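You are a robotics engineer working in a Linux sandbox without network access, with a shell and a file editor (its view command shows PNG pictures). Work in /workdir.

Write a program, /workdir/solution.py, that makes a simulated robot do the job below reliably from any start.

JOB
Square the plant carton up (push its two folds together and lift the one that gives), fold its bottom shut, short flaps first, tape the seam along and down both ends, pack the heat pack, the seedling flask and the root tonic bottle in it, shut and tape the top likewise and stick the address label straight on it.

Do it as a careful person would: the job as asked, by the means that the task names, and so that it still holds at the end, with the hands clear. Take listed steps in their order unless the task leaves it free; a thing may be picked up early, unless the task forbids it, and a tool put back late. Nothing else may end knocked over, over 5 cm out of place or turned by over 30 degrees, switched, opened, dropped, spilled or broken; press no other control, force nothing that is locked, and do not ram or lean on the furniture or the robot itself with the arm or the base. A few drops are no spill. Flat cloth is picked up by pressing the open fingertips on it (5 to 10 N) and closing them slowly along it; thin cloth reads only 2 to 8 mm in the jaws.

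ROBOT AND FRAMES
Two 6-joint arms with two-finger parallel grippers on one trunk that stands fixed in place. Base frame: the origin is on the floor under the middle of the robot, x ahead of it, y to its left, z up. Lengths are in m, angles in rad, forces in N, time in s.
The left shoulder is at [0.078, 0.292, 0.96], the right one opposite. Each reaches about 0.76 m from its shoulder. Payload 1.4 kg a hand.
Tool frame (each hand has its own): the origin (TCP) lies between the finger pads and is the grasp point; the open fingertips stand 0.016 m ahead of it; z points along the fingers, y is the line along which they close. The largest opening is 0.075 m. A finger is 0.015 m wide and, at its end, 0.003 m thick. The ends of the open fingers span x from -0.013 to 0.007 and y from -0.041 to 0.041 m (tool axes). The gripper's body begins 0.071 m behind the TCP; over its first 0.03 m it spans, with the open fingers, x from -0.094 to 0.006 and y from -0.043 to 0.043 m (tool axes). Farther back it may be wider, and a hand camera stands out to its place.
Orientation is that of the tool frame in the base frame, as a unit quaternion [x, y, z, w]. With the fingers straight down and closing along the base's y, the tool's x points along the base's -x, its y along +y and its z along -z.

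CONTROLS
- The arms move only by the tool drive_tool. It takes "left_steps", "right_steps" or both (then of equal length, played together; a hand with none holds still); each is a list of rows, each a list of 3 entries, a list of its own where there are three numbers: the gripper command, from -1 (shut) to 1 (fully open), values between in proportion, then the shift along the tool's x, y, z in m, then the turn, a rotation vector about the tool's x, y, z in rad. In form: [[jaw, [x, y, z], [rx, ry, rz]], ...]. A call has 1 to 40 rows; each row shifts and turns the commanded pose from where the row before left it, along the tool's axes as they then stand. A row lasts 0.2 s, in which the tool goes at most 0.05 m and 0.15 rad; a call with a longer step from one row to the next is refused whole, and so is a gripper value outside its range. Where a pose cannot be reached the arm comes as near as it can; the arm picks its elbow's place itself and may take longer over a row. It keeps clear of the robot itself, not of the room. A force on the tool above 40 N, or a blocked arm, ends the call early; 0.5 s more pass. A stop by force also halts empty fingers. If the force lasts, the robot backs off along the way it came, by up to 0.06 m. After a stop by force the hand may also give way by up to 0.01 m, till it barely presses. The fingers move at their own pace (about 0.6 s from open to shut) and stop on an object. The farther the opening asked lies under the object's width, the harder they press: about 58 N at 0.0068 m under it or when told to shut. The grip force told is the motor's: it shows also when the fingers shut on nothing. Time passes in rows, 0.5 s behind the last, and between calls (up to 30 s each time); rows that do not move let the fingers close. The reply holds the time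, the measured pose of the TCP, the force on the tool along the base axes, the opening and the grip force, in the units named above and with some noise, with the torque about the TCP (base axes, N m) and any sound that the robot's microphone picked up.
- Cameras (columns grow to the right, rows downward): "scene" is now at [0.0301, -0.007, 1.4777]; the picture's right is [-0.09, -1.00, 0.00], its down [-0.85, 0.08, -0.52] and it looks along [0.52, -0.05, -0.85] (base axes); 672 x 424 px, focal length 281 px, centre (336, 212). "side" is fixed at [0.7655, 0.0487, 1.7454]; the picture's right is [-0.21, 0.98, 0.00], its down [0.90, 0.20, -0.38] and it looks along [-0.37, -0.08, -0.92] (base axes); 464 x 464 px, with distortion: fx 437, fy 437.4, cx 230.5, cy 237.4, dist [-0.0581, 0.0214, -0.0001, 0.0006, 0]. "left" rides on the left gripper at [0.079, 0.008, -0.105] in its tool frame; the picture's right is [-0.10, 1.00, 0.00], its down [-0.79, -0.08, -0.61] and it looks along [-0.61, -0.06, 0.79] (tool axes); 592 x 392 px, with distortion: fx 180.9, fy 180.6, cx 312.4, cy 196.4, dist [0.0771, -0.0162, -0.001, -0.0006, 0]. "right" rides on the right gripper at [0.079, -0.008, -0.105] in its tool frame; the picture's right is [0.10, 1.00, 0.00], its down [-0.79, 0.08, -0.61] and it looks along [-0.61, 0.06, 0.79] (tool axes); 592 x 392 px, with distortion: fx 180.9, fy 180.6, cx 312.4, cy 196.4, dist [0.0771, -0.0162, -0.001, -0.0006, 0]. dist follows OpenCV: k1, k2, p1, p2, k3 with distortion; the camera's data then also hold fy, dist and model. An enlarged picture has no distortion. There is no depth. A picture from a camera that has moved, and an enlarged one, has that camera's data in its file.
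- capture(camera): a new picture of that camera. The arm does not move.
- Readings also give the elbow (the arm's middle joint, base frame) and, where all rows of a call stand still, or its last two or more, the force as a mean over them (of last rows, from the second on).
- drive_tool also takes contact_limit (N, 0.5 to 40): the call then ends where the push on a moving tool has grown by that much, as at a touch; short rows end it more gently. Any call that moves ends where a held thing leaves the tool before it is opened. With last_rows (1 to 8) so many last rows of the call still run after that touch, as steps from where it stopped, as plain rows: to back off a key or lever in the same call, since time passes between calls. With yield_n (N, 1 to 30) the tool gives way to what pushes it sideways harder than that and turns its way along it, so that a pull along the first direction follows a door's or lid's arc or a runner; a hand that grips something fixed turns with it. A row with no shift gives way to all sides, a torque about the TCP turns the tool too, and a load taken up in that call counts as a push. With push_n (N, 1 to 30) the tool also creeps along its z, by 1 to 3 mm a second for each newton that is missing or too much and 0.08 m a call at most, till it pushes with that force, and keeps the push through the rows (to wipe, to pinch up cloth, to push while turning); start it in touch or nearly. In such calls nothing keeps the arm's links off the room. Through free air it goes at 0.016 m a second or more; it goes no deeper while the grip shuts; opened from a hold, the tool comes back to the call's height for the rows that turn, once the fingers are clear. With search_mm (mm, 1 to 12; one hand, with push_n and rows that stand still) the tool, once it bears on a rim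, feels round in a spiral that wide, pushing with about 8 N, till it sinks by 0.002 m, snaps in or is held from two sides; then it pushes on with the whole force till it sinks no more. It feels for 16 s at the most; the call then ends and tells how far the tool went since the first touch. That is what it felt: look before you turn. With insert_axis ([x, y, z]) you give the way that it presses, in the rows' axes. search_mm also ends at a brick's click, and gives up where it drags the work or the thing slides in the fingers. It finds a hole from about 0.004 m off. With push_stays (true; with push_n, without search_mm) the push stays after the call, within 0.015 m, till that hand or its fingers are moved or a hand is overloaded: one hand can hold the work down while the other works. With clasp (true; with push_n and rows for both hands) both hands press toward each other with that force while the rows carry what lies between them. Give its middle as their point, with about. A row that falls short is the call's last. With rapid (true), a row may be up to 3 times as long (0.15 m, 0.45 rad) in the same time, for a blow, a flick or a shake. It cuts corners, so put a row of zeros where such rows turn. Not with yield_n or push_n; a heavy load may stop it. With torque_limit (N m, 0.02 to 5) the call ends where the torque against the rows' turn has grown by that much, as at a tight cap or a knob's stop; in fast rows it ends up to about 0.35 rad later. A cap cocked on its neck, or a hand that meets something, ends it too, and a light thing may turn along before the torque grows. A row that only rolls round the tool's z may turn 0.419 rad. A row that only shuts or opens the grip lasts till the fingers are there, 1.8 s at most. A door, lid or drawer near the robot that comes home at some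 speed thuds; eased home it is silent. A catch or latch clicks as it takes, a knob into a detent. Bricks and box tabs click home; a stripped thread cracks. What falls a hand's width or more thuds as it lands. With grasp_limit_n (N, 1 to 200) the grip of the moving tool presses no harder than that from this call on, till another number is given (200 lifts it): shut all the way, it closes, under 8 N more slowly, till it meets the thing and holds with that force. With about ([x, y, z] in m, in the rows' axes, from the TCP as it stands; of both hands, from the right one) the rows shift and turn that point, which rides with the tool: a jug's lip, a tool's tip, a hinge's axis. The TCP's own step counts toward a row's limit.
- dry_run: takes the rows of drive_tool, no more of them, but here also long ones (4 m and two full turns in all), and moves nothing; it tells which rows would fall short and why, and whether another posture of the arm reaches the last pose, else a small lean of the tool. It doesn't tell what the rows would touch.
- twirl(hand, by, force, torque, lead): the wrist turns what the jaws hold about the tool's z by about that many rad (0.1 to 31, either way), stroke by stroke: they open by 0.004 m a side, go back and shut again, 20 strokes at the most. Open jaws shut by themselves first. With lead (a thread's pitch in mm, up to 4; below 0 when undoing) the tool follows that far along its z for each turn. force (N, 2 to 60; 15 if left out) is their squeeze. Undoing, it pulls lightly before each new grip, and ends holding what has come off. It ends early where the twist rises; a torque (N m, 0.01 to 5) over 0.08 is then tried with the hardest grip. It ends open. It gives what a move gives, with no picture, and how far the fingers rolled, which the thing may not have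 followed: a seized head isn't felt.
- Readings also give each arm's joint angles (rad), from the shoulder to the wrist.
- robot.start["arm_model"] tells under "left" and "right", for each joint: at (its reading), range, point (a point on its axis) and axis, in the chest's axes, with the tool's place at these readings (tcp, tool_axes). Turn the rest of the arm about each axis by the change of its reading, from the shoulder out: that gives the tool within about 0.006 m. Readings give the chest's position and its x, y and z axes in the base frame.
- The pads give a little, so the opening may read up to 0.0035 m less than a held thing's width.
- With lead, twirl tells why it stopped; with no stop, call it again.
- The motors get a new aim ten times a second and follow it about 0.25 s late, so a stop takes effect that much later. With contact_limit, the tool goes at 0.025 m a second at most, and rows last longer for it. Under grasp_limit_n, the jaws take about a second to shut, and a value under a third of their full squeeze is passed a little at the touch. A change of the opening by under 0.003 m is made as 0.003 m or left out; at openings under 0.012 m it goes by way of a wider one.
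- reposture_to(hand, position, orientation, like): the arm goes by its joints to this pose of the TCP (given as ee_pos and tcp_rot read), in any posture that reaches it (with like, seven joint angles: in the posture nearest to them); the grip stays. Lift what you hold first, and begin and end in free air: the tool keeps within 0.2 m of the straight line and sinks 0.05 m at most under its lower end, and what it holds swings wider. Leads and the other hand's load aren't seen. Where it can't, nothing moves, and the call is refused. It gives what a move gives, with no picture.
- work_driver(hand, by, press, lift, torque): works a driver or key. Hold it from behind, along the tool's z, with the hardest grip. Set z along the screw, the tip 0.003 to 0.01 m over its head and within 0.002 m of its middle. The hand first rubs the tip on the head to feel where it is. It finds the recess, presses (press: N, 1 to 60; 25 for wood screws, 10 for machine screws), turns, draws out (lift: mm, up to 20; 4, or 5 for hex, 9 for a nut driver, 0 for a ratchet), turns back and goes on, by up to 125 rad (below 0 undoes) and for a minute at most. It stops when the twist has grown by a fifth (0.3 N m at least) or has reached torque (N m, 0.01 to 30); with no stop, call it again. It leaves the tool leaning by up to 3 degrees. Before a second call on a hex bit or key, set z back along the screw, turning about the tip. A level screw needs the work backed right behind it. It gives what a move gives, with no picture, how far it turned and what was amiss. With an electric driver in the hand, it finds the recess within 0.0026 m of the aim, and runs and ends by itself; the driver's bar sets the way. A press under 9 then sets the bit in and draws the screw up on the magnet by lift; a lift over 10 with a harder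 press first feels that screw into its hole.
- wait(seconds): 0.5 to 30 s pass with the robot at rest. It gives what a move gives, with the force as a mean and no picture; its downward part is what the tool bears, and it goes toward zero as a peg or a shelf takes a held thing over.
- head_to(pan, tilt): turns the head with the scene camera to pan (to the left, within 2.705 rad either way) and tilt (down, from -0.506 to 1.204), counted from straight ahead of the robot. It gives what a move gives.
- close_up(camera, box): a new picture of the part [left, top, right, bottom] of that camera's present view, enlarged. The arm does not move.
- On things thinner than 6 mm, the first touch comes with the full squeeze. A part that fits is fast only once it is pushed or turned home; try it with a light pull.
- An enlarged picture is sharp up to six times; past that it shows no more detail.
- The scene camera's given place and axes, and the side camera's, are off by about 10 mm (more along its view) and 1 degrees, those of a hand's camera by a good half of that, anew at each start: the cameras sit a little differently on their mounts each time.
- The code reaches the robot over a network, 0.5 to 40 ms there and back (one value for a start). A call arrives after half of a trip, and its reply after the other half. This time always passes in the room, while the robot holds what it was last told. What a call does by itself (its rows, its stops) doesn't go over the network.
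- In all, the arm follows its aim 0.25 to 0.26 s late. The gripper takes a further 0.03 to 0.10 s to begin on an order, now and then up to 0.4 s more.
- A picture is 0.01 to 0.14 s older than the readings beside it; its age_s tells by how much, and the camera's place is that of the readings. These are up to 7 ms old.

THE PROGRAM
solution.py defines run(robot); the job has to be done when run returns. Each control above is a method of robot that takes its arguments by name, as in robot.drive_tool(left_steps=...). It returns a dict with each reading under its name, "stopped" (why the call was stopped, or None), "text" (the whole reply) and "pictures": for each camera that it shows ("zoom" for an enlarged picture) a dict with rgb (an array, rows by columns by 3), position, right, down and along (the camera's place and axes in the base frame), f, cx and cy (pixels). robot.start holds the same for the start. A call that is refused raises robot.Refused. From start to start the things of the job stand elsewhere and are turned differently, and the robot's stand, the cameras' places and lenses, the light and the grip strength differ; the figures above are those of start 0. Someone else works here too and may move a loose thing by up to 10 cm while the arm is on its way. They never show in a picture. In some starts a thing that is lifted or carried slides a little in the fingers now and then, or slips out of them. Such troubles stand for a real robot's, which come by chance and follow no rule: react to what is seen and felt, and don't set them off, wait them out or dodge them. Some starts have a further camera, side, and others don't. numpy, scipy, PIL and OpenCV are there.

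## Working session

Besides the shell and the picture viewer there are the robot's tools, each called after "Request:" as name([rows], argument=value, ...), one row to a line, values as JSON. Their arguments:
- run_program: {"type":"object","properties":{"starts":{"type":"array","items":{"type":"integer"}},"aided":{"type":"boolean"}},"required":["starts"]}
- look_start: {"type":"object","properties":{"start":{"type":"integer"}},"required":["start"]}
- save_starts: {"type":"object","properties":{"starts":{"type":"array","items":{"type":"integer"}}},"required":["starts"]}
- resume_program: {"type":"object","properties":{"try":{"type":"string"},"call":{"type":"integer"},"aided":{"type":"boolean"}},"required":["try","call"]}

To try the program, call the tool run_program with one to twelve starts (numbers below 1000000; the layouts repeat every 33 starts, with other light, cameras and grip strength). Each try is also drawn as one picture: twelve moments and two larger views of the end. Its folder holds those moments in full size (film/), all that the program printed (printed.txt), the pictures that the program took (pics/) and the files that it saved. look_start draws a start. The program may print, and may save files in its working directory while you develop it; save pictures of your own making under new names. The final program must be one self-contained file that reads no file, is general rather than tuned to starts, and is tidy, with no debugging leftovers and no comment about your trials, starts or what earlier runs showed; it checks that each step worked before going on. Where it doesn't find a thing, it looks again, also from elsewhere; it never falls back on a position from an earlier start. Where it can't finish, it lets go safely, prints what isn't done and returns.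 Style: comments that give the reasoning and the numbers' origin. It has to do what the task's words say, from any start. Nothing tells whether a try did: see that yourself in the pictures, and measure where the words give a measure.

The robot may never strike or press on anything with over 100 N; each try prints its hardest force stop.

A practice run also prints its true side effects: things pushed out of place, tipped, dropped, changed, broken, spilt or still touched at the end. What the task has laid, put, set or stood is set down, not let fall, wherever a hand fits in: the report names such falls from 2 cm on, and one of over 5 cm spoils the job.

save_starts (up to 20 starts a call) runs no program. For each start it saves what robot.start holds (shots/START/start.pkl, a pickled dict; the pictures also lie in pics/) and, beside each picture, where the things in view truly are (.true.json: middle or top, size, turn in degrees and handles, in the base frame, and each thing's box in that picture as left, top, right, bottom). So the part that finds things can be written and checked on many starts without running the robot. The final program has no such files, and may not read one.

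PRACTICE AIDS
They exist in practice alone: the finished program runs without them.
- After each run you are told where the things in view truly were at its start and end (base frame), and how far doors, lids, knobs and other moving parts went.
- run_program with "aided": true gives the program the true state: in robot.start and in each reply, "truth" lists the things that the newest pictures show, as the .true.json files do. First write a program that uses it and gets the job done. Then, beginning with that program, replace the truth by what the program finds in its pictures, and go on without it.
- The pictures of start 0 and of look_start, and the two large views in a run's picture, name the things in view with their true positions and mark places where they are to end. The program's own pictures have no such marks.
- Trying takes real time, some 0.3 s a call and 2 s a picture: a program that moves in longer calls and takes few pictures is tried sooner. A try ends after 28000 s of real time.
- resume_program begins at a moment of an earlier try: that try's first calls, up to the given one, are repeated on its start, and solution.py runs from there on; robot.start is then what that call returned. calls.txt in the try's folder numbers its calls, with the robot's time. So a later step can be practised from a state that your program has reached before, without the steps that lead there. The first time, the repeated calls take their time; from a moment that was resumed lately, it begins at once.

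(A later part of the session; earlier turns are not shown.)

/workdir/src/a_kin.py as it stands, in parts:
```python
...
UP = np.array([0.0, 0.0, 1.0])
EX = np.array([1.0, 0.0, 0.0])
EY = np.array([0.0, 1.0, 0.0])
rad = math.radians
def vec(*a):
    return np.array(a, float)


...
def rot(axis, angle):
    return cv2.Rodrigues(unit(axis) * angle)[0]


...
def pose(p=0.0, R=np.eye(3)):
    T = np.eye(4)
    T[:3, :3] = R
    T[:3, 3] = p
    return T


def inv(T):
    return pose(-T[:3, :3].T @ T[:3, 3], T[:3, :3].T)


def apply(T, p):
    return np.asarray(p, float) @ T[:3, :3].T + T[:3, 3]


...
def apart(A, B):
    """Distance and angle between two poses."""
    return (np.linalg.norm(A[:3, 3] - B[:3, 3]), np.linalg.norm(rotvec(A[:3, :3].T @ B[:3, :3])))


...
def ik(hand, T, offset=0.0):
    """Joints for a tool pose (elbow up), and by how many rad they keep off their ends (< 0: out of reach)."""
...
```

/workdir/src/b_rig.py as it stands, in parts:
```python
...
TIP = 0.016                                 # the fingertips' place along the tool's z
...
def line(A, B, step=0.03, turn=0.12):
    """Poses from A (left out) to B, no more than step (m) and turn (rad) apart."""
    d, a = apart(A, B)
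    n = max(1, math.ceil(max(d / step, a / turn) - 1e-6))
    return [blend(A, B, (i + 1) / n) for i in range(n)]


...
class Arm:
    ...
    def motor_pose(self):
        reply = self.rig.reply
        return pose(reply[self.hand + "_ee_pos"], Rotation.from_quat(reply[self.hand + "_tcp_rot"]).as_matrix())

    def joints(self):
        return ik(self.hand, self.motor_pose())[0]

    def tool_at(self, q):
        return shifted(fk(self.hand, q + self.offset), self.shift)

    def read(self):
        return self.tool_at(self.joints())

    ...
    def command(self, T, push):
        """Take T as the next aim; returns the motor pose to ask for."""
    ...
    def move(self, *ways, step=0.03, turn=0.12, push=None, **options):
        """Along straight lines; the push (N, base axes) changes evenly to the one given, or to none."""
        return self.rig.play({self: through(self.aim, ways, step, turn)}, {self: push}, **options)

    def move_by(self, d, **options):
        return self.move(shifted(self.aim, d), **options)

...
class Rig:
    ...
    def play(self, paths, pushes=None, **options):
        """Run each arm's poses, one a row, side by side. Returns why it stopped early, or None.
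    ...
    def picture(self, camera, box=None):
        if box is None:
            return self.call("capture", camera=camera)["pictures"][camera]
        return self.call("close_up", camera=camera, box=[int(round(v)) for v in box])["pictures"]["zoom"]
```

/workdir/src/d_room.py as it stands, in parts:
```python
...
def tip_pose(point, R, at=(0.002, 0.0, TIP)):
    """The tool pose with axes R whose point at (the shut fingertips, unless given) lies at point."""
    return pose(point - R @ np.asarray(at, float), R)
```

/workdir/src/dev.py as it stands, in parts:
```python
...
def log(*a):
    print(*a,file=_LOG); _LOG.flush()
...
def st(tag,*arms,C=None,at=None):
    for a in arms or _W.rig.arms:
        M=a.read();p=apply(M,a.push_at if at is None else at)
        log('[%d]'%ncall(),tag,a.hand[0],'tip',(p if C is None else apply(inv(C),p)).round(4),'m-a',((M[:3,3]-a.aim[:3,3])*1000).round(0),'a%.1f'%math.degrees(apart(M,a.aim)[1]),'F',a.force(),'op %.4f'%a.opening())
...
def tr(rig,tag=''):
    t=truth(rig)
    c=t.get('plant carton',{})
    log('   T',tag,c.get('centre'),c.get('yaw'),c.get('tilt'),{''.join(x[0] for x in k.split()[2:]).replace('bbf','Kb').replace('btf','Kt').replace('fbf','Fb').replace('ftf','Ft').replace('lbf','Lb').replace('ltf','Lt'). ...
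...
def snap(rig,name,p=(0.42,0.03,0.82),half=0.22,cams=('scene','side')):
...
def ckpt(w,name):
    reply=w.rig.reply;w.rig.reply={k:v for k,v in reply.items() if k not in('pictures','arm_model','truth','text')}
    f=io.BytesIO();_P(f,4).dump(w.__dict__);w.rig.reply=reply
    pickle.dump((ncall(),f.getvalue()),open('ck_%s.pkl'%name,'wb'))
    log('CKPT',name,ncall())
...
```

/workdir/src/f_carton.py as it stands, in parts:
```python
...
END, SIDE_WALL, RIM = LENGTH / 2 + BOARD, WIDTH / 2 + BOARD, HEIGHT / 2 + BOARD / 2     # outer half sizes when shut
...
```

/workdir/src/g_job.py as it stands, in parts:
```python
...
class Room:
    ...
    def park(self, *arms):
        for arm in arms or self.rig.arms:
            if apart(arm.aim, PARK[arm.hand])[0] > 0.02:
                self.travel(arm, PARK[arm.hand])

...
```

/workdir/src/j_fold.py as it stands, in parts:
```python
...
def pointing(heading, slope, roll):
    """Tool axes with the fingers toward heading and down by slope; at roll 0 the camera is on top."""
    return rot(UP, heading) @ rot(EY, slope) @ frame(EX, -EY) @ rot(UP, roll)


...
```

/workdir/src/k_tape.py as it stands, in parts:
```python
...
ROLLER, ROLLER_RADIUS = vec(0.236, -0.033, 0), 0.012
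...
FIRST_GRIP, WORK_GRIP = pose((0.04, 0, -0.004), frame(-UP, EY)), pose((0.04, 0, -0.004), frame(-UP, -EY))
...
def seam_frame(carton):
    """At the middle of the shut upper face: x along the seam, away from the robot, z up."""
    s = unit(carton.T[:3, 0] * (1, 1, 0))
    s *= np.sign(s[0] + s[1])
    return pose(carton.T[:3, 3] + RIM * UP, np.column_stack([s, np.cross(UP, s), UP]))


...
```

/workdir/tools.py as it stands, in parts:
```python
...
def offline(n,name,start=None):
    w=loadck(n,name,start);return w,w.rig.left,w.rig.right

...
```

View /tmp/a.png

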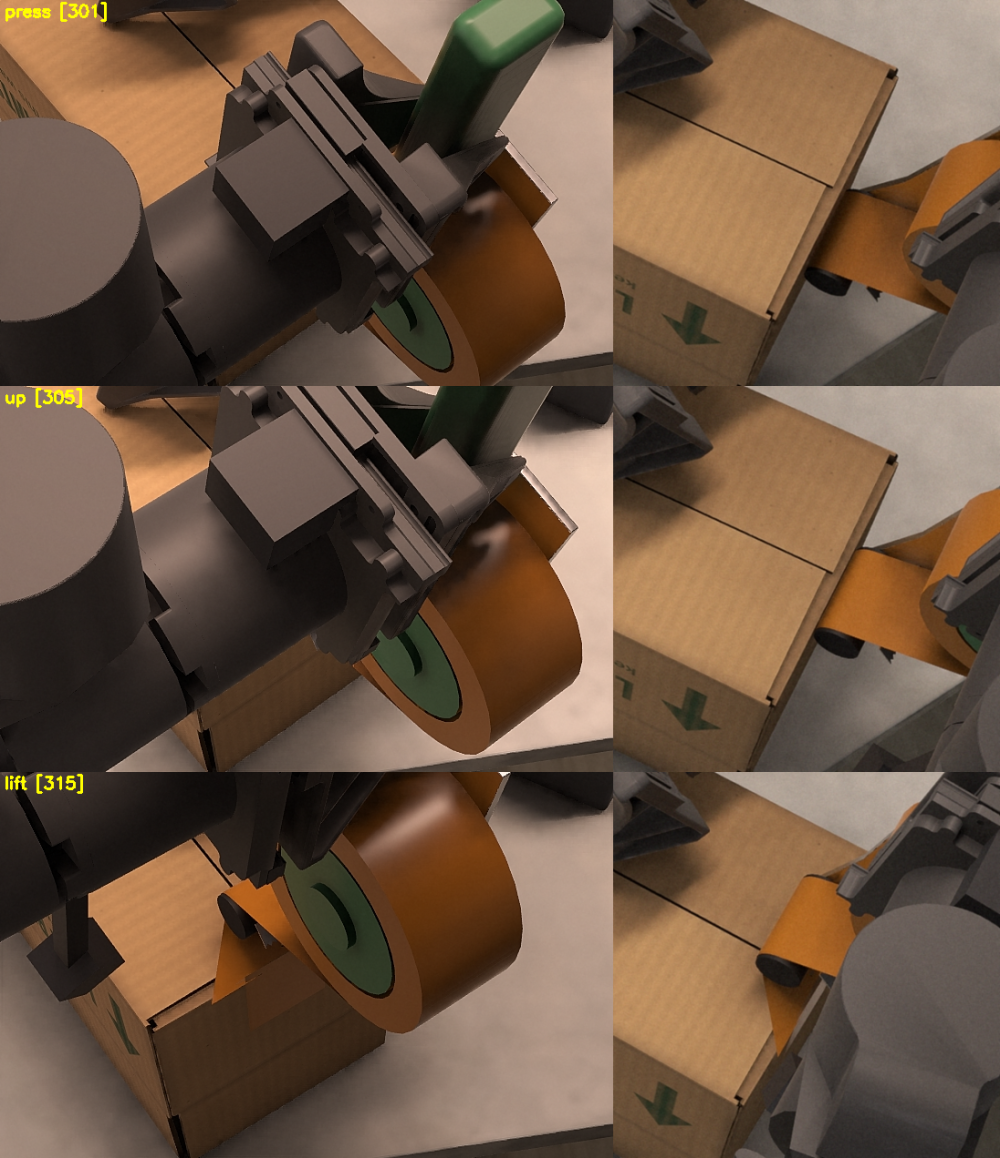

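```bash
cd /workdir; cat > exp/t0.py <<'EOF'
def tools(w):
    rig,eyes=w.rig,w.eyes
    L,R=arms=rig.arms
    S=seam_frame(w.carton);SR=S[:3,:3];r=ROLLER_RADIUS
    M='MOCK' in globals()
    def T(tag):
        rig.picture('scene');tr(rig,tag);st(tag,L,C=S)
    def at(): return apply(inv(S),apply(L.read(),L.push_at))
    def G(x,z,lean):
        Rm=rot(EY,-rad(lean))@np.column_stack([-UP,-EX,EY]);return S@pose(vec(x,0,z)-Rm@ROLLER,Rm)@WORK_GRIP
    def go(x,z,lean,fx,fz,step=0.006,hold=True):
        path=line(L.aim,G(x,z,lean),step,0.06)
        p=SR@vec(fx,0,fz)
        if hold: rig.play({L:path,R:[R.aim]},{L:p,R:-12*UP-0.7*p*(1,1,0)})
        else: rig.play({L:path},{L:p})
        if not M:
            s=[l for l in rig.reply['text'].split('\n') if 'sound' in l.lower() or 'heard' in l.lower()]
            if s: log('   ',s)
    def hold(t,h,slope,z): return S@tip_pose(vec(t,0,z),pointing(rad(h),rad(slope),math.pi),vec(0.005,0,TIP))
    return rig,L,R,S,r,M,T,at,G,go,hold
EOF
cat exp/t0.py > exp/e41.py; cat >> exp/e41.py <<'EOF'
def main(w):
    rig,L,R,S,r,M,T,at,G,go,hold=tools(w)
    go(-END-r,-0.06,10,0,0);go(-END-r,-0.06,10,3,0);go(-END-r,-0.06,10,6,0);go(-END-r,-0.06,10,9,0);T('press')
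    go(-END-r,-0.02,10,9,0,0.004);T('up')
    go(-END-r,-0.012,10,4.5,0,0.002);T('up')
    z=-0.012
    while at()[0]<-END+0.0 and z<0.035:
        z+=0.004;go(-END-r,z,10,4.5,0);log(z,at())
        if M: break
    T('over')
    x=max(at()[0],-END+0.008)
    go(x,r,10,1,-4);go(x,r,10,0,-8);T('down');go(-0.065,r,10,0,-8);T('top')
    R.move(R.aim,push=-4*UP);R.move_by(0.05*UP,step=0.01);ckpt(w,'free')
    w.park(R)
    go(0.06,r,10,0,-8,hold=False);T('far');snap(rig,'far',p=apply(S,(-0.06,0,-0.03)),half=0.1)
    ckpt(w,'far')
EOF
./mockrun exp/e41.py 65 ready | tail -3; ./mk exp/e41.py 65 ready
```

```text
-0.008 [-0.1255  0.     -0.008 ]

WARN  rows 129
resume try runs/065_start17 call 295
```

Request:
resume_program(try="runs/065_start17", call=295, aided=true)

```text
start 17: the program ran to its end; ended at 558 s after 22 calls; force stops 0; side effects: mo gun is still touched; picture: runs/068_start17/film.png
truly, at the start (base frame, m): plant carton middle [0.467, 0.049, 0.742], turned -86.0 degrees; heat pack middle [0.593, 0.217, 0.751], turned 60.0 degrees; plant carton inside top [0.418, 0.046, 0.818], turned -86.0 degrees; seedling flask middle [0.442, 0.234, 0.779], turned 173.0 degrees; root tonic bottle middle [0.711, 0.214, 0.781], turned 143.0 degrees; address label middle [0.585, -0.263, 0.815], turned -128.0 degrees; plant carton back bottom flap middle [0.383, -0.106, 0.751], turned to 0.0 degrees (shut 90.0, open 0.0); plant carton front bottom flap middle [0.374, 0.044, 0.742], turned to 0.0 degrees (shut 90.0, open 0.0); plant carton left bottom flap middle [0.375, 0.079, 0.748], turned to 0.0 degrees (shut 90.0, open 0.0); plant carton back wall middle [0.477, -0.1, 0.751], turned to 178.0 degrees (shut 90.0, open 0.0); plant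 carton left wall middle [0.465, 0.085, 0.748], turned to 2.0 degrees (shut 90.0, open 0.0); plant carton back top flap middle [0.57, -0.094, 0.751], turned to 0.0 degrees (shut 90.0, open 0.0); plant carton front top flap middle [0.561, 0.055, 0.742], turned to 0.0 degrees (shut 90.0, open 0.0); plant carton left top flap middle [0.555, 0.09, 0.748], turned to 0.0 degrees (shut 90.0, open 0.0); green tape gun middle [0.517, 0.37, 0.769], turned 1.0 degrees
truly, at the end (base frame, m): plant carton middle [0.54, 0.124, 0.871], turned -164.0 degrees; heat pack middle [0.593, 0.226, 0.751], turned 62.0 degrees; plant carton inside top [0.562, 0.05, 0.921], turned -164.0 degrees; seedling flask middle [0.442, 0.234, 0.779], turned 173.0 degrees; root tonic bottle middle [0.711, 0.214, 0.781], turned 143.0 degrees; address label middle [0.585, -0.263, 0.815], turned -128.0 degrees; green tape gun middle [0.401, -0.001, 0.993], turned 127.0 degrees; plant carton right bottom flap middle [0.488, 0.027, 0.922], turned to 91.9 degrees (shut 90.0, open 0.0); plant carton back bottom flap middle [0.568, 0.004, 0.95], turned to 53.2 degrees (shut 90.0, open 0.0); plant carton right wall middle [0.451, 0.017, 0.871], turned to 87.4 degrees (shut 90.0, open 0.0); plant carton front bottom flap middle [0.549, 0.094, 0.95], turned to 53.2 degrees (shut 90.0, open 0.0); plant carton back wall middle [0.577, -0.025, 0.871], turned to 92.6 degrees (shut 90.0, open 0.0); plant carton left bottom flap middle [0.629, 0.072, 0.921], turned to 93.8 degrees (shut 90.0, open 0.0); plant carton right top flap middle [0.451, 0.018, 0.782], turned to 0.0 degrees (shut 90.0, open 0.0); plant carton left wall middle [0.666, 0.081, 0.871], turned to 87.4 degrees (shut 90.0, open 0.0); plant carton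 front top flap middle [0.54, 0.123, 0.778], turned to 1.3 degrees (shut 90.0, open 0.0)
truly, parts that move: plant carton back bottom flap turns from 90 (shut) to 0 (open) degrees: 0 at the start, 0 to 90.4 on the way, 53.2 at the end; plant carton front bottom flap turns from 90 (shut) to 0 (open) degrees: 0 at the start, 0 to 90.5 on the way, 53.2 at the end; plant carton left bottom flap turns from 90 (shut) to 0 (open) degrees: 0 at the start, 0 to 93.9 on the way, 93.8 at the end; plant carton back wall turns from 90 (shut) to 0 (open) degrees: 178 at the start, 91.3 to 178 on the way, 92.6 at the end; plant carton left wall turns from 90 (shut) to 0 (open) degrees: 2 at the start, 2 to 88.7 on the way, 87.4 at the end; plant carton back top flap turns from 90 (shut) to 0 (open) degrees: 0 at the start, 0 to 0 on the way, 0 at the end; plant carton front top flap turns from 90 (shut) to 0 (open) degrees: 0 at the start, 0 to 1.5 on the way, 1.3 at the end; plant carton left top flap turns from 90 (shut) to 0 (open) degrees: 0 at the start, 0 to 0 on the way, 0 at the end
```

```bash
cd /workdir; R=$(./last); grep -v '   T ' $R/log.txt | cut -c1-190 ; grep '   T ' $R/log.txt | tail -1; ./mont 1 1000 $R/s_*.png
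```

```text
    ['heard: rip']
[300] press l tip [-0.0964  0.0038 -0.0565] m-a [16.  9. -1.] a4.4 F [-3.6 -2.3  1.3] op 0.0218
    ['heard: rip']
[302] up l tip [-0.0962  0.0089 -0.0266] m-a [ 17.   9. -11.] a4.7 F [-3.1 -2.6 -8.1] op 0.0218
[304] up l tip [-0.0981  0.0076 -0.017 ] m-a [16.  9. -9.] a4.2 F [-1.5 -0.9 -7.8] op 0.0218
[305] over l tip [-0.0981  0.0076 -0.017 ] m-a [16.  9. -9.] a4.2 F [-1.5 -0.9 -7.8] op 0.0218
    ['heard: snap']
[308] down l tip [-0.1114  0.0498 -0.0514] m-a [ -6.   8. -65.] a12.6 F [ 2.3 -1.2 -1.7] op 0.0218
[310] top l tip [-0.0992  0.0534 -0.0669] m-a [-16.   2. -79.] a15.4 F [-4.4  0.5 -4. ] op 0.0218
CKPT free 312
[315] far l tip [ 0.0157  0.0539 -0.0765] m-a [-10.   5. -85.] a17.4 F [-6.8  2.7 -5.5] op 0.0218
CKPT far 317
   T far [0.54, 0.124, 0.871] -164.0 90 {'Kb': 53.2, 'bw': 92.6, 'Fb': 53.2, 'Ft': 1.3, 'Lb': 93.8, 'lw': 87.4, 'Rb': 91.9, 'Rt': 0.0, 'rw': 87.4}
```

View /tmp/a.png

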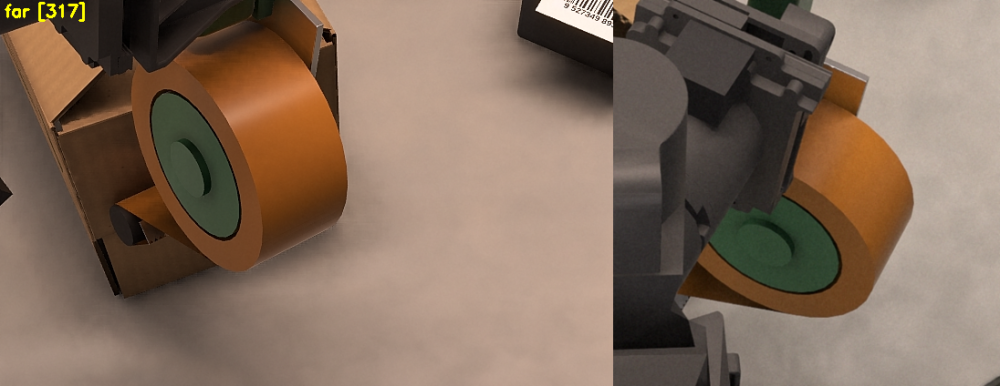

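```bash
cd /workdir; grep '   T ' runs/068*/log.txt | cut -c1-60; python3 - <<'EOF'
import pickle,glob
for n in ('066','067','068'):
    rec=pickle.load(open(glob.glob('runs/%s*/rec.pkl'%n)[0],'rb'))
    for r in rec:
        if r['name']=='drive_tool':
            print(n,r['n'],len(r['args'].get('left_steps',[])),[l for l in r['r']['text'].split('\n') if 'heard' in l],r['r'].get('heard'),r['r']['right_contact_force'])
print(rec[3]['r'].keys())
EOF
```

```text
   T press [0.423, 0.075, 0.871] -149.0 90 {'Kb': 90.4, 'bw'
   T up [0.423, 0.075, 0.871] -149.0 90 {'Kb': 90.4, 'bw': 9
   T up [0.423, 0.075, 0.871] -149.0 90 {'Kb': 90.4, 'bw': 9
   T over [0.423, 0.075, 0.871] -149.0 90 {'Kb': 90.4, 'bw':
   T down [0.423, 0.075, 0.871] -149.0 90 {'Kb': 90.4, 'bw':
   T top [0.423, 0.075, 0.871] -149.0 90 {'Kb': 90.4, 'bw': 
   T far [0.54, 0.124, 0.871] -164.0 90 {'Kb': 53.2, 'bw': 9
066 296 5 [] None [-0.9, 0.3, 10.1]
066 298 3 ['heard: rip'] rip [-0.6, 1.1, 11.4]
066 302 8 [] None [-1.5, 0.6, 11.3]
066 306 8 [] None [-4.0, -0.6, 10.3]
066 308 6 [] None [-3.4, -1.0, 10.6]
066 312 5 ['heard: rip'] rip [-3.4, -1.3, 11.2]
067 296 6 [] None [-2.7, -0.1, 11.4]
067 297 1 [] None [-4.2, -0.4, 10.4]
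067 298 1 [] None [1.4, 1.4, 12.3]
067 300 1 [] None [-1.2, 0.4, 12.2]
067 301 9 ['heard: rip'] rip [-1.8, 0.4, 11.7]
067 306 7 ['heard: rip'] rip [-1.8, -0.5, 10.4]
067 307 3 [] None [0.9, 0.4, 11.5]
067 311 0 [] None [5.2, 2.4, 4.9]
067 312 0 [] None [6.5, 2.1, -0.2]
067 314 0 [] None [3.7, -4.0, 2.8]
067 315 12 ['heard: rip, rip'] rip, rip [2.6, -2.7, 1.7]
067 317 10 ['heard: rip, rip'] rip, rip [3.0, -2.1, 0.8]
068 296 6 [] None [-2.7, -0.1, 11.4]
068 297 1 [] None [-1.2, 0.8, 10.6]
068 298 1 [] None [-2.0, -0.6, 11.1]
068 299 1 ['heard: rip'] rip [-1.5, 0.6, 13.6]
068 301 10 ['heard: rip'] rip [1.2, 0.8, 13.0]
068 303 4 [] None [-7.1, -1.0, 10.7]
068 306 7 [] None [-0.8, 0.2, 12.3]
068 307 1 ['heard: snap'] snap [0.8, 0.9, 11.9]
068 309 6 [] None [0.7, 0.3, 11.6]
068 311 0 [] None [-4.4, -0.6, 2.8]
068 312 0 [] None [-1.1, 0.4, -2.9]
068 313 0 [] None [6.6, -5.2, 3.7]
068 314 21 [] None [2.4, -3.4, 1.5]
dict_keys(['stopped', 'text', 'time', 'left_ee_pos', 'left_tcp_rot', 'left_contact_force', 'left_wrist_torque', 'left_opening', 'left_gripper_force', 'left_joint angles', 'left_elbow', 'right_ee_pos', 'right_tcp_rot', 'right_contact_force', 'right_wrist_torque', 'right_opening', 'right_gripper_force', 'right_joint angles', 'right_elbow', "left joints allow a turn about the tool's z of", "right joints allow a turn about the tool's z of", 'chest position', 'chest axes', 'head pan, tilt', 'heard', 'truth'])
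```

```bash
cd /workdir; python3 - <<'EOF'
import pickle,glob,numpy as np
np.set_printoptions(precision=4,suppress=True)
for n in ('066','068'):
    rec=pickle.load(open(glob.glob('runs/%s*/rec.pkl'%n)[0],'rb'))
    for r in rec[:12]:
        if r['name']=='drive_tool':
            print(n,r['n'],r['r']['time'],np.array(r['r']['right_ee_pos']),r['told']['right'][:3,3],r['aim']['right'][:3,3],r['r']['right_contact_force'],np.array(r['r']['left_ee_pos']),r['r']['left_contact_force'],r['r']['left_wrist_torque'])
EOF
```

```text
066 296 533.7 [0.5004 0.021  0.9379] [ 0.4705 -0.0077  0.8646] [0.5024 0.0182 0.9406] [-0.9, 0.3, 10.1] [ 0.2837 -0.0987  1.0519] [0.8, -5.3, -5.6] [-0.08, -0.13, 0.15]
066 298 534.9 [0.4942 0.022  0.9379] [ 0.4539 -0.0105  0.8592] [0.5024 0.0182 0.9406] [-0.6, 1.1, 11.4] [ 0.2878 -0.0953  1.0532] [-1.1, -6.3, -4.4] [-0.4, 0.51, 0.04]
066 302 537.3 [0.4942 0.022  0.9379] [ 0.4539 -0.0105  0.8592] [0.5024 0.0182 0.9406] [-1.5, 0.6, 11.3] [ 0.2883 -0.0947  1.0964] [-3.9, -3.5, -10.6] [-0.44, 0.42, 0.03]
066 306 539.7 [0.4973 0.0221 0.9383] [ 0.4705 -0.0077  0.8646] [0.5024 0.0182 0.9406] [-4.0, -0.6, 10.3] [ 0.2895 -0.0844  1.0695] [-2.1, 1.8, -2.7] [-0.02, -0.05, 0.09]
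068 296 533.9 [0.5004 0.021  0.9379] [ 0.4705 -0.0077  0.8646] [0.5024 0.0182 0.9406] [-2.7, -0.1, 11.4] [ 0.2836 -0.0983  1.0455] [-0.5, -0.6, -0.1] [0.04, -0.01, 0.07]
068 297 534.7 [0.4969 0.0216 0.9379] [ 0.4605 -0.0094  0.8612] [0.5024 0.0182 0.9406] [-1.2, 0.8, 10.6] [ 0.2865 -0.0963  1.0453] [-0.2, -4.8, -2.2] [-0.16, 0.28, 0.05]
068 298 535.4 [0.4921 0.0232 0.938 ] [ 0.4505 -0.0111  0.8583] [0.5024 0.0182 0.9406] [-2.0, -0.6, 11.1] [ 0.2876 -0.0958  1.0451] [-5.2, -3.6, -1.5] [-0.4, 0.64, 0.06]
068 299 536.2 [0.4847 0.0246 0.9386] [ 0.4406 -0.0129  0.8557] [0.5024 0.0182 0.9406] [-1.5, 0.6, 13.6] [ 0.2985 -0.0894  1.0451] [-3.6, -2.3, 1.3] [-0.2, 0.71, -0.15]
068 301 538.8 [0.4849 0.0242 0.9388] [ 0.4406 -0.0129  0.8557] [0.5024 0.0182 0.9406] [1.2, 0.8, 13.0] [ 0.2987 -0.0886  1.075 ] [-3.1, -2.6, -8.1] [-0.57, 0.68, -0.08]
068 303 540.3 [0.4857 0.0228 0.9391] [ 0.4555 -0.0102  0.8597] [0.5024 0.0182 0.9406] [-7.1, -1.0, 10.7] [ 0.2977 -0.0893  1.085 ] [-1.5, -0.9, -7.8] [-0.2, 0.14, -0.08]
068 306 542.4 [0.4928 0.0226 0.9392] [ 0.4671 -0.0082  0.8634] [0.5024 0.0182 0.9406] [-0.8, 0.2, 12.3] [ 0.3063 -0.0788  1.0722] [-1.7, 0.7, -8.5] [-0.18, -0.09, 0.06]
068 307 543.2 [0.4962 0.0221 0.9386] [ 0.4705 -0.0077  0.8646] [0.5024 0.0182 0.9406] [0.8, 0.9, 11.9] [ 0.2985 -0.0751  1.0541] [2.3, -1.2, -1.7] [-0.1, -0.11, -0.02]
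```

```bash
cd /workdir; sed -i 's/R:-12\*UP-0.7\*p\*(1,1,0)/R:-hold*UP-counter*p*(1,1,0)/; s/step=0.006,hold=True)/step=0.006,hold=20,counter=0.4)/' exp/t0.py
sed -i "s/            if s: log('   ',s)/            log('[%d]'%ncall(),'go',(x,z,lean,fx,fz),at(),apply(inv(S),apply(R.read(),R.push_at)),s)/" exp/t0.py
cat exp/t0.py > exp/e42.py; cat >> exp/e42.py <<'EOF'
def main(w):
    rig,L,R,S,r,M,T,at,G,go,hold=tools(w)
    go(-END-r,-0.06,10,0,0,counter=0)
    for f in range(1,13):
        go(-END-r,-0.06,10,f,0,counter=0)
        if f%3==0: rig.picture('scene');tr(rig)
EOF
./mockrun exp/e42.py 65 ready | tail -3; ./mk exp/e42.py 65 ready
```

```text
WARN  rows 57
resume try runs/065_start17 call 295
```

Request:
resume_program(try="runs/065_start17", call=295, aided=true)

```text
start 17: the program ran to its end; ended at 556 s after 17 calls; force stops 0; side effects: mo carton back is still touched; mo carton front bottom is still touched; mo gun is still touched; mo carton back bottom is still touched; picture: runs/069_start17/film.png
truly, at the start (base frame, m): plant carton middle [0.467, 0.049, 0.742], turned -86.0 degrees; heat pack middle [0.593, 0.217, 0.751], turned 60.0 degrees; plant carton inside top [0.418, 0.046, 0.818], turned -86.0 degrees; seedling flask middle [0.442, 0.234, 0.779], turned 173.0 degrees; root tonic bottle middle [0.711, 0.214, 0.781], turned 143.0 degrees; address label middle [0.585, -0.263, 0.815], turned -128.0 degrees; plant carton back bottom flap middle [0.383, -0.106, 0.751], turned to 0.0 degrees (shut 90.0, open 0.0); plant carton front bottom flap middle [0.374, 0.044, 0.742], turned to 0.0 degrees (shut 90.0, open 0.0); plant carton left bottom flap middle [0.375, 0.079, 0.748], turned to 0.0 degrees (shut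 90.0, open 0.0); plant carton back wall middle [0.477, -0.1, 0.751], turned to 178.0 degrees (shut 90.0, open 0.0); plant carton left wall middle [0.465, 0.085, 0.748], turned to 2.0 degrees (shut 90.0, open 0.0); plant carton back top flap middle [0.57, -0.094, 0.751], turned to 0.0 degrees (shut 90.0, open 0.0); plant carton front top flap middle [0.561, 0.055, 0.742], turned to 0.0 degrees (shut 90.0, open 0.0); plant carton left top flap middle [0.555, 0.09, 0.748], turned to 0.0 degrees (shut 90.0, open 0.0); green tape gun middle [0.517, 0.37, 0.769], turned 1.0 degrees
truly, at the end (base frame, m): plant carton middle [0.426, 0.071, 0.871], turned -147.0 degrees; heat pack middle [0.593, 0.226, 0.751], turned 62.0 degrees; plant carton inside top [0.469, 0.007, 0.921], turned -147.0 degrees; seedling flask middle [0.442, 0.234, 0.779], turned 173.0 degrees; root tonic bottle middle [0.711, 0.214, 0.781], turned 143.0 degrees; address label middle [0.585, -0.263, 0.815], turned -128.0 degrees; plant carton front bottom flap middle [0.447, 0.039, 0.927], turned to 90.5 degrees (shut 90.0, open 0.0); plant carton back bottom flap middle [0.486, -0.028, 0.93], turned to 86.1 degrees (shut 90.0, open 0.0); green tape gun middle [0.285, -0.095, 1.023], turned 9.0 degrees; plant carton left bottom flap middle [0.528, 0.047, 0.921], turned to 94.0 degrees (shut 90.0, open 0.0); plant carton right bottom flap middle [0.406, -0.036, 0.922], turned to 91.9 degrees (shut 90.0, open 0.0); plant carton back wall middle [0.507, -0.06, 0.871], turned to 91.7 degrees (shut 90.0, open 0.0); plant carton left wall middle [0.56, 0.067, 0.871], turned to 88.3 degrees (shut 90.0, open 0.0); plant carton right wall middle [0.374, -0.056, 0.871], turned to 88.3 degrees (shut 90.0,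 open 0.0); plant carton front top flap middle [0.426, 0.071, 0.778], turned to 0.0 degrees (shut 90.0, open 0.0); plant carton left top flap middle [0.56, 0.067, 0.782], turned to 0.0 degrees (shut 90.0, open 0.0)
truly, parts that move: plant carton back bottom flap turns from 90 (shut) to 0 (open) degrees: 0 at the start, 0 to 90.4 on the way, 86.1 at the end; plant carton front bottom flap turns from 90 (shut) to 0 (open) degrees: 0 at the start, 0 to 90.5 on the way, 90.5 at the end; plant carton left bottom flap turns from 90 (shut) to 0 (open) degrees: 0 at the start, 0 to 94 on the way, 94 at the end; plant carton back wall turns from 90 (shut) to 0 (open) degrees: 178 at the start, 91.3 to 178 on the way, 91.7 at the end; plant carton left wall turns from 90 (shut) to 0 (open) degrees: 2 at the start, 2 to 88.7 on the way, 88.3 at the end; plant carton back top flap turns from 90 (shut) to 0 (open) degrees: 0 at the start, 0 to 0 on the way, 0 at the end; plant carton front top flap turns from 90 (shut) to 0 (open) degrees: 0 at the start, -0.5 to 2.2 on the way, 0 at the end; plant carton left top flap turns from 90 (shut) to 0 (open) degrees: 0 at the start, 0 to 0 on the way, 0 at the end
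```

```bash
cd /workdir; R=$(./last); cut -c1-150 $R/log.txt
```

```text
  !! call 296 drive_tool stopped in row 6 (right hand): the arm was blocked (hand on something outside); the commanded pose is now the measured one []
[296] go (-0.1255, -0.06, 10, 0, 0) [-0.1245  0.0288 -0.0912] [0.0718 0.0078 0.0144] []
  !! call 297 drive_tool stopped in row 7 (right hand): the arm was blocked (hand on something outside); the commanded pose is now the measured one []
[297] go (-0.1255, -0.06, 10, 1, 0) [-0.1227  0.0115 -0.0708] [0.0695 0.0093 0.0143] []
  !! call 298 drive_tool stopped in row 6 (right hand): the arm was blocked (hand on something outside); the commanded pose is now the measured one []
[298] go (-0.1255, -0.06, 10, 2, 0) [-0.1229  0.0126 -0.0745] [0.065  0.0137 0.0142] []
  !! call 299 drive_tool stopped in row 6 (right hand): the arm was blocked (hand on something outside); the commanded pose is now the measured one []
[299] go (-0.1255, -0.06, 10, 3, 0) [-0.1234  0.0119 -0.0715] [0.0578 0.0182 0.0144] []
   T  [0.405, 0.066, 0.871] -150.0 90 {'Kb': 78.9, 'bw': 91.4, 'Fb': 73.9, 'Ft': 1.4, 'Lb': 93.9, 'lw': 88.6, 'Rb': 91.9, 'Rt': -0.0, 'rw': 88.6}
  !! call 301 drive_tool stopped in row 6 (right hand): the arm was blocked (hand on something outside); the commanded pose is now the measured one []
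[301] go (-0.1255, -0.06, 10, 4, 0) [-0.1252  0.0111 -0.0747] [0.0538 0.0212 0.0145] []
  !! call 302 drive_tool stopped in row 6 (right hand): the arm was blocked (hand on something outside); the commanded pose is now the measured one []
[302] go (-0.1255, -0.06, 10, 5, 0) [-0.1268  0.0096 -0.072 ] [0.0503 0.0248 0.0146] ['heard: rip, snap']
  !! call 303 drive_tool stopped in row 6 (right hand): the arm was blocked (hand on something outside); the commanded pose is now the measured one []
[303] go (-0.1255, -0.06, 10, 6, 0) [-0.1263  0.013  -0.0739] [0.0471 0.0279 0.0139] ['heard: rip, snap']
   T  [0.408, 0.07, 0.871] -149.0 90 {'Kb': 77.6, 'bw': 91.7, 'Fb': 79.1, 'Ft': 1.2, 'Lb': 94.0, 'lw': 88.3, 'Rb': 91.9, 'Rt': -0.0, 'rw': 88.3}
[305] go (-0.1255, -0.06, 10, 7, 0) [-0.1074 -0.012  -0.0396] [ 0.0327  0.0278 -0.0066] ['heard: rip']
  !! call 306 drive_tool stopped in row 1 (right hand): the arm was blocked (hand on something outside); the commanded pose is now the measured one []
[306] go (-0.1255, -0.06, 10, 8, 0) [-0.1137  0.0112 -0.0717] [0.0403 0.0334 0.0142] ['heard: rip, snap']
[307] go (-0.1255, -0.06, 10, 9, 0) [-0.0991 -0.012  -0.0353] [ 0.0277  0.0328 -0.0062] ['heard: rip']
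   T  [0.42, 0.066, 0.871] -147.0 90 {'Kb': 85.8, 'bw': 92.5, 'Fb': 90.4, 'Ft': -0.4, 'Lb': 94.0, 'lw': 87.5, 'Rb': 91.9, 'Rt': -0.0, 'rw': 87.5}
[309] go (-0.1255, -0.06, 10, 10, 0) [-0.098  -0.0116 -0.0348] [ 0.0276  0.0327 -0.0063] []
[310] go (-0.1255, -0.06, 10, 11, 0) [-0.0884 -0.0103 -0.0298] [ 0.0275  0.0328 -0.0063] []
[311] go (-0.1255, -0.06, 10, 12, 0) [-0.0881 -0.0104 -0.0297] [ 0.0275  0.0328 -0.0063] []
   T  [0.426, 0.071, 0.871] -147.0 90 {'Kb': 86.1, 'bw': 91.7, 'Fb': 90.5, 'Ft': 0.0, 'Lb': 94.0, 'lw': 88.3, 'Rb': 91.9, 'Rt': -0.0, 'rw': 88.3}
```

```bash
cd /workdir; cat > /tmp/q.py <<'EOF'
exec(open('tools.py').read())
import pickle,glob
w,L,R=offline(65,'ready')
S=seam_frame(w.carton)
for n in ('068','069'):
    rec=pickle.load(open(glob.glob('runs/%s*/rec.pkl'%n)[0],'rb'))
    for r in rec[:9 if n=='068' else 2]:
        if r['name']=='drive_tool':
            w.rig.reply=r['r'];M=inv(S)@R.read();K=inv(S)@L.read()
            q=ik('right',r['told']['right'])[0]
            print(n,r['n'],apply(M,(0.005,0.039,TIP)),apply(M,(0.005,-0.039,TIP)),'dq',(q-R.joints()).round(2),'d',apart(r['told']['right'],R.motor_pose()),'L',apply(K,L.push_at),apply(inv(S),apply(L.tool_at(ik('left',r['told']['left'])[0]),L.push_at)))
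for a in (L,R):
  for d in (EX,EY,UP):
    t=copy.copy(a);t.lead=np.zeros(6);t.trim=np.zeros(6);t.weight=0
    P=t.tool_at(ik(a.hand,t.command(a.aim,S[:3,:3]@d))[0])
    print(a.hand,d,(apply(inv(S),apply(P,a.push_at))-apply(inv(S),apply(a.aim,a.push_at)))*1000)
EOF
python3 /tmp/q.py
```

```text
068 296 [ 0.0307  0.023  -0.0027] [ 0.0946 -0.0217 -0.0028] dq [-0.    0.08  0.04  0.15 -0.08 -0.02] d (np.float64(0.0841950159653641), np.float64(0.27138547433104915)) L [-0.1252 -0.0004 -0.0607] [-0.1292 -0.0282 -0.0194]
068 297 [ 0.0274  0.0249 -0.0023] [ 0.0919 -0.0189 -0.0032] dq [-0.    0.08  0.06  0.16 -0.08  0.  ] d (np.float64(0.09033931660942589), np.float64(0.3045683858946666)) L [-0.1197  0.0002 -0.0602] [-0.1013 -0.0225 -0.0157]
068 298 [ 0.0234  0.0284 -0.0015] [ 0.0886 -0.0144 -0.0037] dq [-0.    0.08  0.07  0.17 -0.09  0.01] d (np.float64(0.09623971992198735), np.float64(0.33899819558385436)) L [-0.117   0.0006 -0.0598] [-0.0741 -0.0146 -0.0113]
068 299 [0.0168 0.033  0.0003] [ 0.0828 -0.0084 -0.0039] dq [-0.    0.08  0.07  0.19 -0.11  0.02] d (np.float64(0.10110920019122625), np.float64(0.37236115455355395)) L [-0.0964  0.0038 -0.0565] [-0.0479 -0.0046 -0.0064]
068 301 [0.0168 0.0325 0.0005] [ 0.0828 -0.0089 -0.0037] dq [-0.    0.08  0.07  0.19 -0.11  0.02] d (np.float64(0.10121310208616531), np.float64(0.37236115455355395)) L [-0.0962  0.0089 -0.0266] [-0.047  -0.0033  0.0454]
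068 303 [0.0169 0.031  0.0009] [ 0.0827 -0.0106 -0.0035] dq [-0.    0.08  0.06  0.13 -0.13  0.01] d (np.float64(0.09113973875906281), np.float64(0.31126811561080775)) L [-0.0981  0.0076 -0.017 ] [-0.0866 -0.017   0.046 ]
069 296 [0.0391 0.0289 0.0126] [ 0.1046 -0.0133  0.0162] dq [-0.    0.13  0.09  0.29 -0.2  -0.01] d (np.float64(0.15693773141720635), np.float64(0.5357523447961124)) L [-0.1245  0.0288 -0.0912] [-0.1292 -0.0282 -0.0194]
069 297 [0.0366 0.0301 0.0125] [ 0.1024 -0.0116  0.0161] dq [ 0.    0.14  0.06  0.25 -0.16 -0.01] d (np.float64(0.14192483241385412), np.float64(0.4750532193429171)) L [-0.1227  0.0115 -0.0708] [-0.117  -0.0293 -0.0069]
left [1. 0. 0.] [9.2435 2.032  0.7067]
left [0. 1. 0.] [ 1.9186  6.5177 -6.6461]
left [0. 0. 1.] [ 0.6713 -6.6033  9.6493]
right [1. 0. 0.] [ 4.267  -1.6887  2.7608]
right [0. 1. 0.] [-1.7174  5.6745  0.8398]
right [0. 0. 1.] [2.6543 0.8305 6.7593]
```

```bash
cd /workdir; sed -i 's/hold=20,counter=0.4/hold=13,counter=0.2/' exp/t0.py
cat exp/t0.py > exp/e42.py; cat >> exp/e42.py <<'EOF'
def main(w):
    rig,L,R,S,r,M,T,at,G,go,hold=tools(w)
    go(-END-r,-0.06,10,0,0);go(-END-r,-0.06,10,1,0);go(-END-r,-0.06,10,2,0)
    x=at()[0]
    for f in np.arange(2,9,0.5):
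        go(x,-0.06,10,f,0)
        if rig.reply.get('heard'): break
    rig.picture('scene');tr(rig)
    for z in (-0.05,-0.04,-0.03,-0.02):
        go(x,z,10,f,0,0.005)
    go(x,z,10,0,0);L.move_by(-0.02*S[:3,0],step=0.005);log(rig.reply.get('heard'));L.move_by(0.12*UP,step=0.01);log(rig.reply.get('heard'))
    snap(rig,'far',p=apply(S,(-0.11,0,-0.03)),half=0.07,cams=('scene',))
    L.move_by(0.06*S[:3,1],step=0.01);log(rig.reply.get('heard'))
    snap(rig,'far',p=apply(S,(-0.11,0,-0.03)),half=0.07,cams=('scene',))
EOF
./mockrun exp/e42.py 65 ready | tail -3; ./mk exp/e42.py 65 ready
```

```text
None

WARN  rows 128
resume try runs/065_start17 call 295
```

Request:
resume_program(try="runs/065_start17", call=295, aided=true)

```text
start 17: the program ran to its end; ended at 554 s after 28 calls; force stops 0; side effects: mo carton back bottom is still touched; mo carton front bottom is still touched; mo gun is still touched; picture: runs/070_start17/film.png
truly, at the start (base frame, m): plant carton middle [0.467, 0.049, 0.742], turned -86.0 degrees; heat pack middle [0.593, 0.217, 0.751], turned 60.0 degrees; plant carton inside top [0.418, 0.046, 0.818], turned -86.0 degrees; seedling flask middle [0.442, 0.234, 0.779], turned 173.0 degrees; root tonic bottle middle [0.711, 0.214, 0.781], turned 143.0 degrees; address label middle [0.585, -0.263, 0.815], turned -128.0 degrees; plant carton back bottom flap middle [0.383, -0.106, 0.751], turned to 0.0 degrees (shut 90.0, open 0.0); plant carton front bottom flap middle [0.374, 0.044, 0.742], turned to 0.0 degrees (shut 90.0, open 0.0); plant carton left bottom flap middle [0.375, 0.079, 0.748], turned to 0.0 degrees (shut 90.0, open 0.0); plant carton back wall middle [0.477, -0.1, 0.751], turned to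 178.0 degrees (shut 90.0, open 0.0); plant carton left wall middle [0.465, 0.085, 0.748], turned to 2.0 degrees (shut 90.0, open 0.0); plant carton back top flap middle [0.57, -0.094, 0.751], turned to 0.0 degrees (shut 90.0, open 0.0); plant carton front top flap middle [0.561, 0.055, 0.742], turned to 0.0 degrees (shut 90.0, open 0.0); plant carton left top flap middle [0.555, 0.09, 0.748], turned to 0.0 degrees (shut 90.0, open 0.0); green tape gun middle [0.517, 0.37, 0.769], turned 1.0 degrees
truly, at the end (base frame, m): plant carton middle [0.423, 0.075, 0.871], turned -149.0 degrees; heat pack middle [0.593, 0.226, 0.751], turned 62.0 degrees; plant carton inside top [0.462, 0.009, 0.921], turned -149.0 degrees; seedling flask middle [0.442, 0.234, 0.779], turned 173.0 degrees; root tonic bottle middle [0.711, 0.214, 0.781], turned 143.0 degrees; address label middle [0.585, -0.263, 0.815], turned -128.0 degrees; plant carton left bottom flap middle [0.524, 0.047, 0.921], turned to 93.9 degrees (shut 90.0, open 0.0); plant carton back bottom flap middle [0.479, -0.026, 0.927], turned to 90.4 degrees (shut 90.0, open 0.0); plant carton front bottom flap middle [0.442, 0.042, 0.927], turned to 90.5 degrees (shut 90.0, open 0.0); green tape gun middle [0.25, -0.103, 1.036], turned 38.0 degrees; plant carton left wall middle [0.557, 0.065, 0.871], turned to 88.7 degrees (shut 90.0, open 0.0); plant carton back wall middle [0.499, -0.059, 0.871], turned to 91.3 degrees (shut 90.0, open 0.0); plant carton right bottom flap middle [0.398, -0.03, 0.922], turned to 91.8 degrees (shut 90.0, open 0.0); plant carton right wall middle [0.365, -0.049, 0.871], turned to 88.7 degrees (shut 90.0, open 0.0); plant carton front top flap middle [0.423, 0.074, 0.778], turned to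 1.3 degrees (shut 90.0, open 0.0); plant carton right top flap middle [0.365, -0.049, 0.782], turned to -0.0 degrees (shut 90.0, open 0.0)
truly, parts that move: plant carton back bottom flap turns from 90 (shut) to 0 (open) degrees: 0 at the start, 0 to 90.4 on the way, 90.4 at the end; plant carton front bottom flap turns from 90 (shut) to 0 (open) degrees: 0 at the start, 0 to 90.5 on the way, 90.5 at the end; plant carton left bottom flap turns from 90 (shut) to 0 (open) degrees: 0 at the start, 0 to 93.9 on the way, 93.9 at the end; plant carton back wall turns from 90 (shut) to 0 (open) degrees: 178 at the start, 91.3 to 178 on the way, 91.3 at the end; plant carton left wall turns from 90 (shut) to 0 (open) degrees: 2 at the start, 2 to 88.7 on the way, 88.7 at the end; plant carton back top flap turns from 90 (shut) to 0 (open) degrees: 0 at the start, 0 to 0 on the way, 0 at the end; plant carton front top flap turns from 90 (shut) to 0 (open) degrees: 0 at the start, 0 to 1.5 on the way, 1.3 at the end; plant carton left top flap turns from 90 (shut) to 0 (open) degrees: 0 at the start, 0 to 0 on the way, 0 at the end
```

```bash
cd /workdir; R=$(./last); cut -c1-150 $R/log.txt;  ./mont 2 600 $R/s_*.png
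```

```text
[296] go (-0.1255, -0.06, 10, 0, 0) [-0.126  -0.0002 -0.061 ] [ 0.0611  0.0015 -0.0029] []
[297] go (-0.1255, -0.06, 10, 1, 0) [-0.1215 -0.0006 -0.0608] [ 0.0611  0.0015 -0.0029] []
[298] go (-0.1255, -0.06, 10, 2, 0) [-0.121  -0.0003 -0.0609] [ 0.0611  0.0013 -0.003 ] []
[299] go (np.float64(-0.12095631314919875), -0.06, 10, np.float64(2.0), 0) [-0.1203 -0.0007 -0.0612] [ 0.0611  0.0013 -0.003 ] []
[300] go (np.float64(-0.12095631314919875), -0.06, 10, np.float64(2.5), 0) [-0.12   -0.0006 -0.0613] [ 0.0611  0.0013 -0.003 ] []
[301] go (np.float64(-0.12095631314919875), -0.06, 10, np.float64(3.0), 0) [-0.1195 -0.0009 -0.0612] [ 0.0612  0.0014 -0.0029] []
[302] go (np.float64(-0.12095631314919875), -0.06, 10, np.float64(3.5), 0) [-0.1193 -0.0013 -0.0613] [ 0.0611  0.0014 -0.003 ] []
[303] go (np.float64(-0.12095631314919875), -0.06, 10, np.float64(4.0), 0) [-0.1189 -0.0011 -0.0614] [ 0.0609  0.0014 -0.003 ] []
[304] go (np.float64(-0.12095631314919875), -0.06, 10, np.float64(4.5), 0) [-0.1186 -0.0013 -0.0616] [ 0.0605  0.0014 -0.0031] []
[305] go (np.float64(-0.12095631314919875), -0.06, 10, np.float64(5.0), 0) [-0.1177 -0.0013 -0.0614] [ 0.0607  0.0019 -0.0031] []
[306] go (np.float64(-0.12095631314919875), -0.06, 10, np.float64(5.5), 0) [-0.1172 -0.0012 -0.0614] [ 0.0607  0.0022 -0.003 ] []
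[307] go (np.float64(-0.12095631314919875), -0.06, 10, np.float64(6.0), 0) [-0.1167 -0.0009 -0.0614] [ 0.0608  0.0017 -0.0032] []
[308] go (np.float64(-0.12095631314919875), -0.06, 10, np.float64(6.5), 0) [-0.1156 -0.0008 -0.0613] [ 0.0608  0.0018 -0.0032] []
[309] go (np.float64(-0.12095631314919875), -0.06, 10, np.float64(7.0), 0) [-0.1152 -0.001  -0.0611] [ 0.0608  0.0018 -0.0033] []
[310] go (np.float64(-0.12095631314919875), -0.06, 10, np.float64(7.5), 0) [-0.1063 -0.0006 -0.0595] [ 0.0608  0.0022 -0.0032] []
[311] go (np.float64(-0.12095631314919875), -0.06, 10, np.float64(8.0), 0) [-0.1022  0.0007 -0.0584] [ 0.0607  0.0019 -0.0031] []
[312] go (np.float64(-0.12095631314919875), -0.06, 10, np.float64(8.5), 0) [-0.102   0.0005 -0.0585] [ 0.0607  0.0019 -0.0032] []
   T  [0.418, 0.073, 0.871] -150.0 90 {'Kb': 90.4, 'bw': 91.3, 'Fb': 90.5, 'Ft': 1.4, 'Lb': 93.9, 'lw': 88.7, 'Rb': 91.8, 'Rt': -0.0, 'rw': 88.7}
[314] go (np.float64(-0.12095631314919875), -0.05, 10, np.float64(8.5), 0) [-0.1012  0.0051 -0.0539] [ 0.0607  0.0019 -0.0031] ['heard: rip']
[315] go (np.float64(-0.12095631314919875), -0.04, 10, np.float64(8.5), 0) [-0.101   0.0062 -0.0465] [ 0.0607  0.0019 -0.0031] []
[316] go (np.float64(-0.12095631314919875), -0.03, 10, np.float64(8.5), 0) [-0.0954  0.0071 -0.0345] [ 0.0607  0.0019 -0.0031] ['heard: rip']
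[317] go (np.float64(-0.12095631314919875), -0.02, 10, np.float64(8.5), 0) [-0.0955  0.0089 -0.0272] [ 0.0607  0.0019 -0.0031] []
[318] go (np.float64(-0.12095631314919875), -0.02, 10, 0, 0) [-0.119   0.0058 -0.0265] [ 0.0622  0.0017 -0.0027] []
None
  !! call 320 drive_tool None ['left hand out of reach, approached as far as the arm can: row 2 (row 2: the arm would meet the other arm; short by 0.0
None
  !! call 322 drive_tool None ['left hand out of reach, approached as far as the arm can: row 1 (row 1: the arm would meet the other arm; short by 0.0
None
```

View /tmp/a.png

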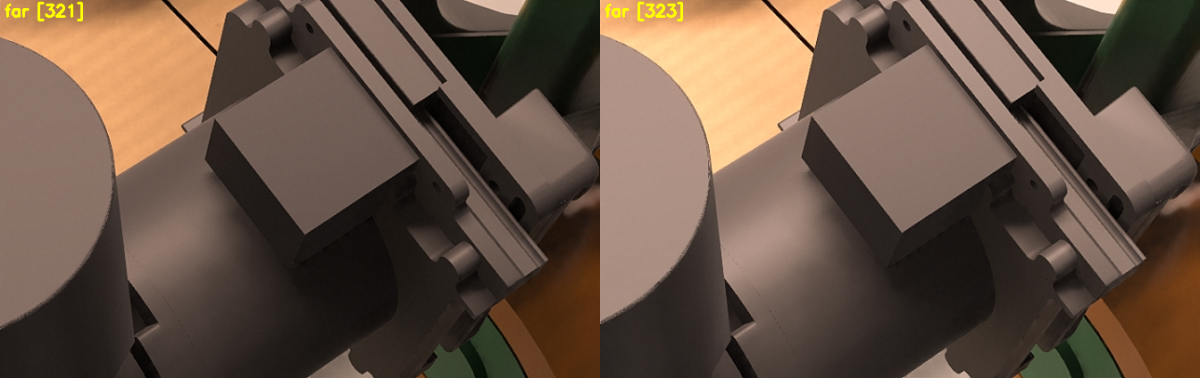

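```bash
cd /workdir; sed -i 's/def G(x,z,lean):/Y=[0.0];w.Y=Y\n    def G(x,z,lean):/; s/vec(x,0,z)-Rm@ROLLER/vec(x,Y[0],z)-Rm@ROLLER/; s/(x,z,lean,fx,fz),at()/vec(x,z,lean,fx,fz),at()/' exp/t0.py
cat exp/t0.py > exp/e42.py; cat >> exp/e42.py <<'EOF'
def main(w):
    rig,L,R,S,r,M,T,at,G,go,hold=tools(w)
    for y,f in ((0.0,5),(0.052,2.5),(-0.045,3.7)):
        w.Y[0]=y
        go(-END-r-0.01,-0.075,10,0,0,0.01)
        x=-0.1205
        go(x,-0.075,10,0,0,0.003);go(x,-0.075,10,f/2,0);go(x,-0.075,10,f,0)
        for z in (-0.06,-0.045,-0.03,-0.015):
            go(x,z,10,f,0,0.005)
        go(x,z,10,0,0);go(x-0.015,z,10,0,0);go(x-0.015,-0.08,10,0,0,0.01)
    go(x-0.03,-0.06,10,0,0,0.01)
    R.move(R.aim,push=-4*UP);R.move_by(0.05*UP,step=0.01);w.park(R)
    L.move_by(0.16*EY+0.1*UP,step=0.02);log(rig.reply.get('heard'))
    snap(rig,'far',p=apply(S,(-0.11,0,-0.05)),half=0.08,cams=('scene',))
EOF
./mockrun exp/e42.py 65 ready | tail -3; ./mk exp/e42.py 65 ready
```

```text
None

WARN ? arms -0.014 rows 266
resume try runs/065_start17 call 295
```

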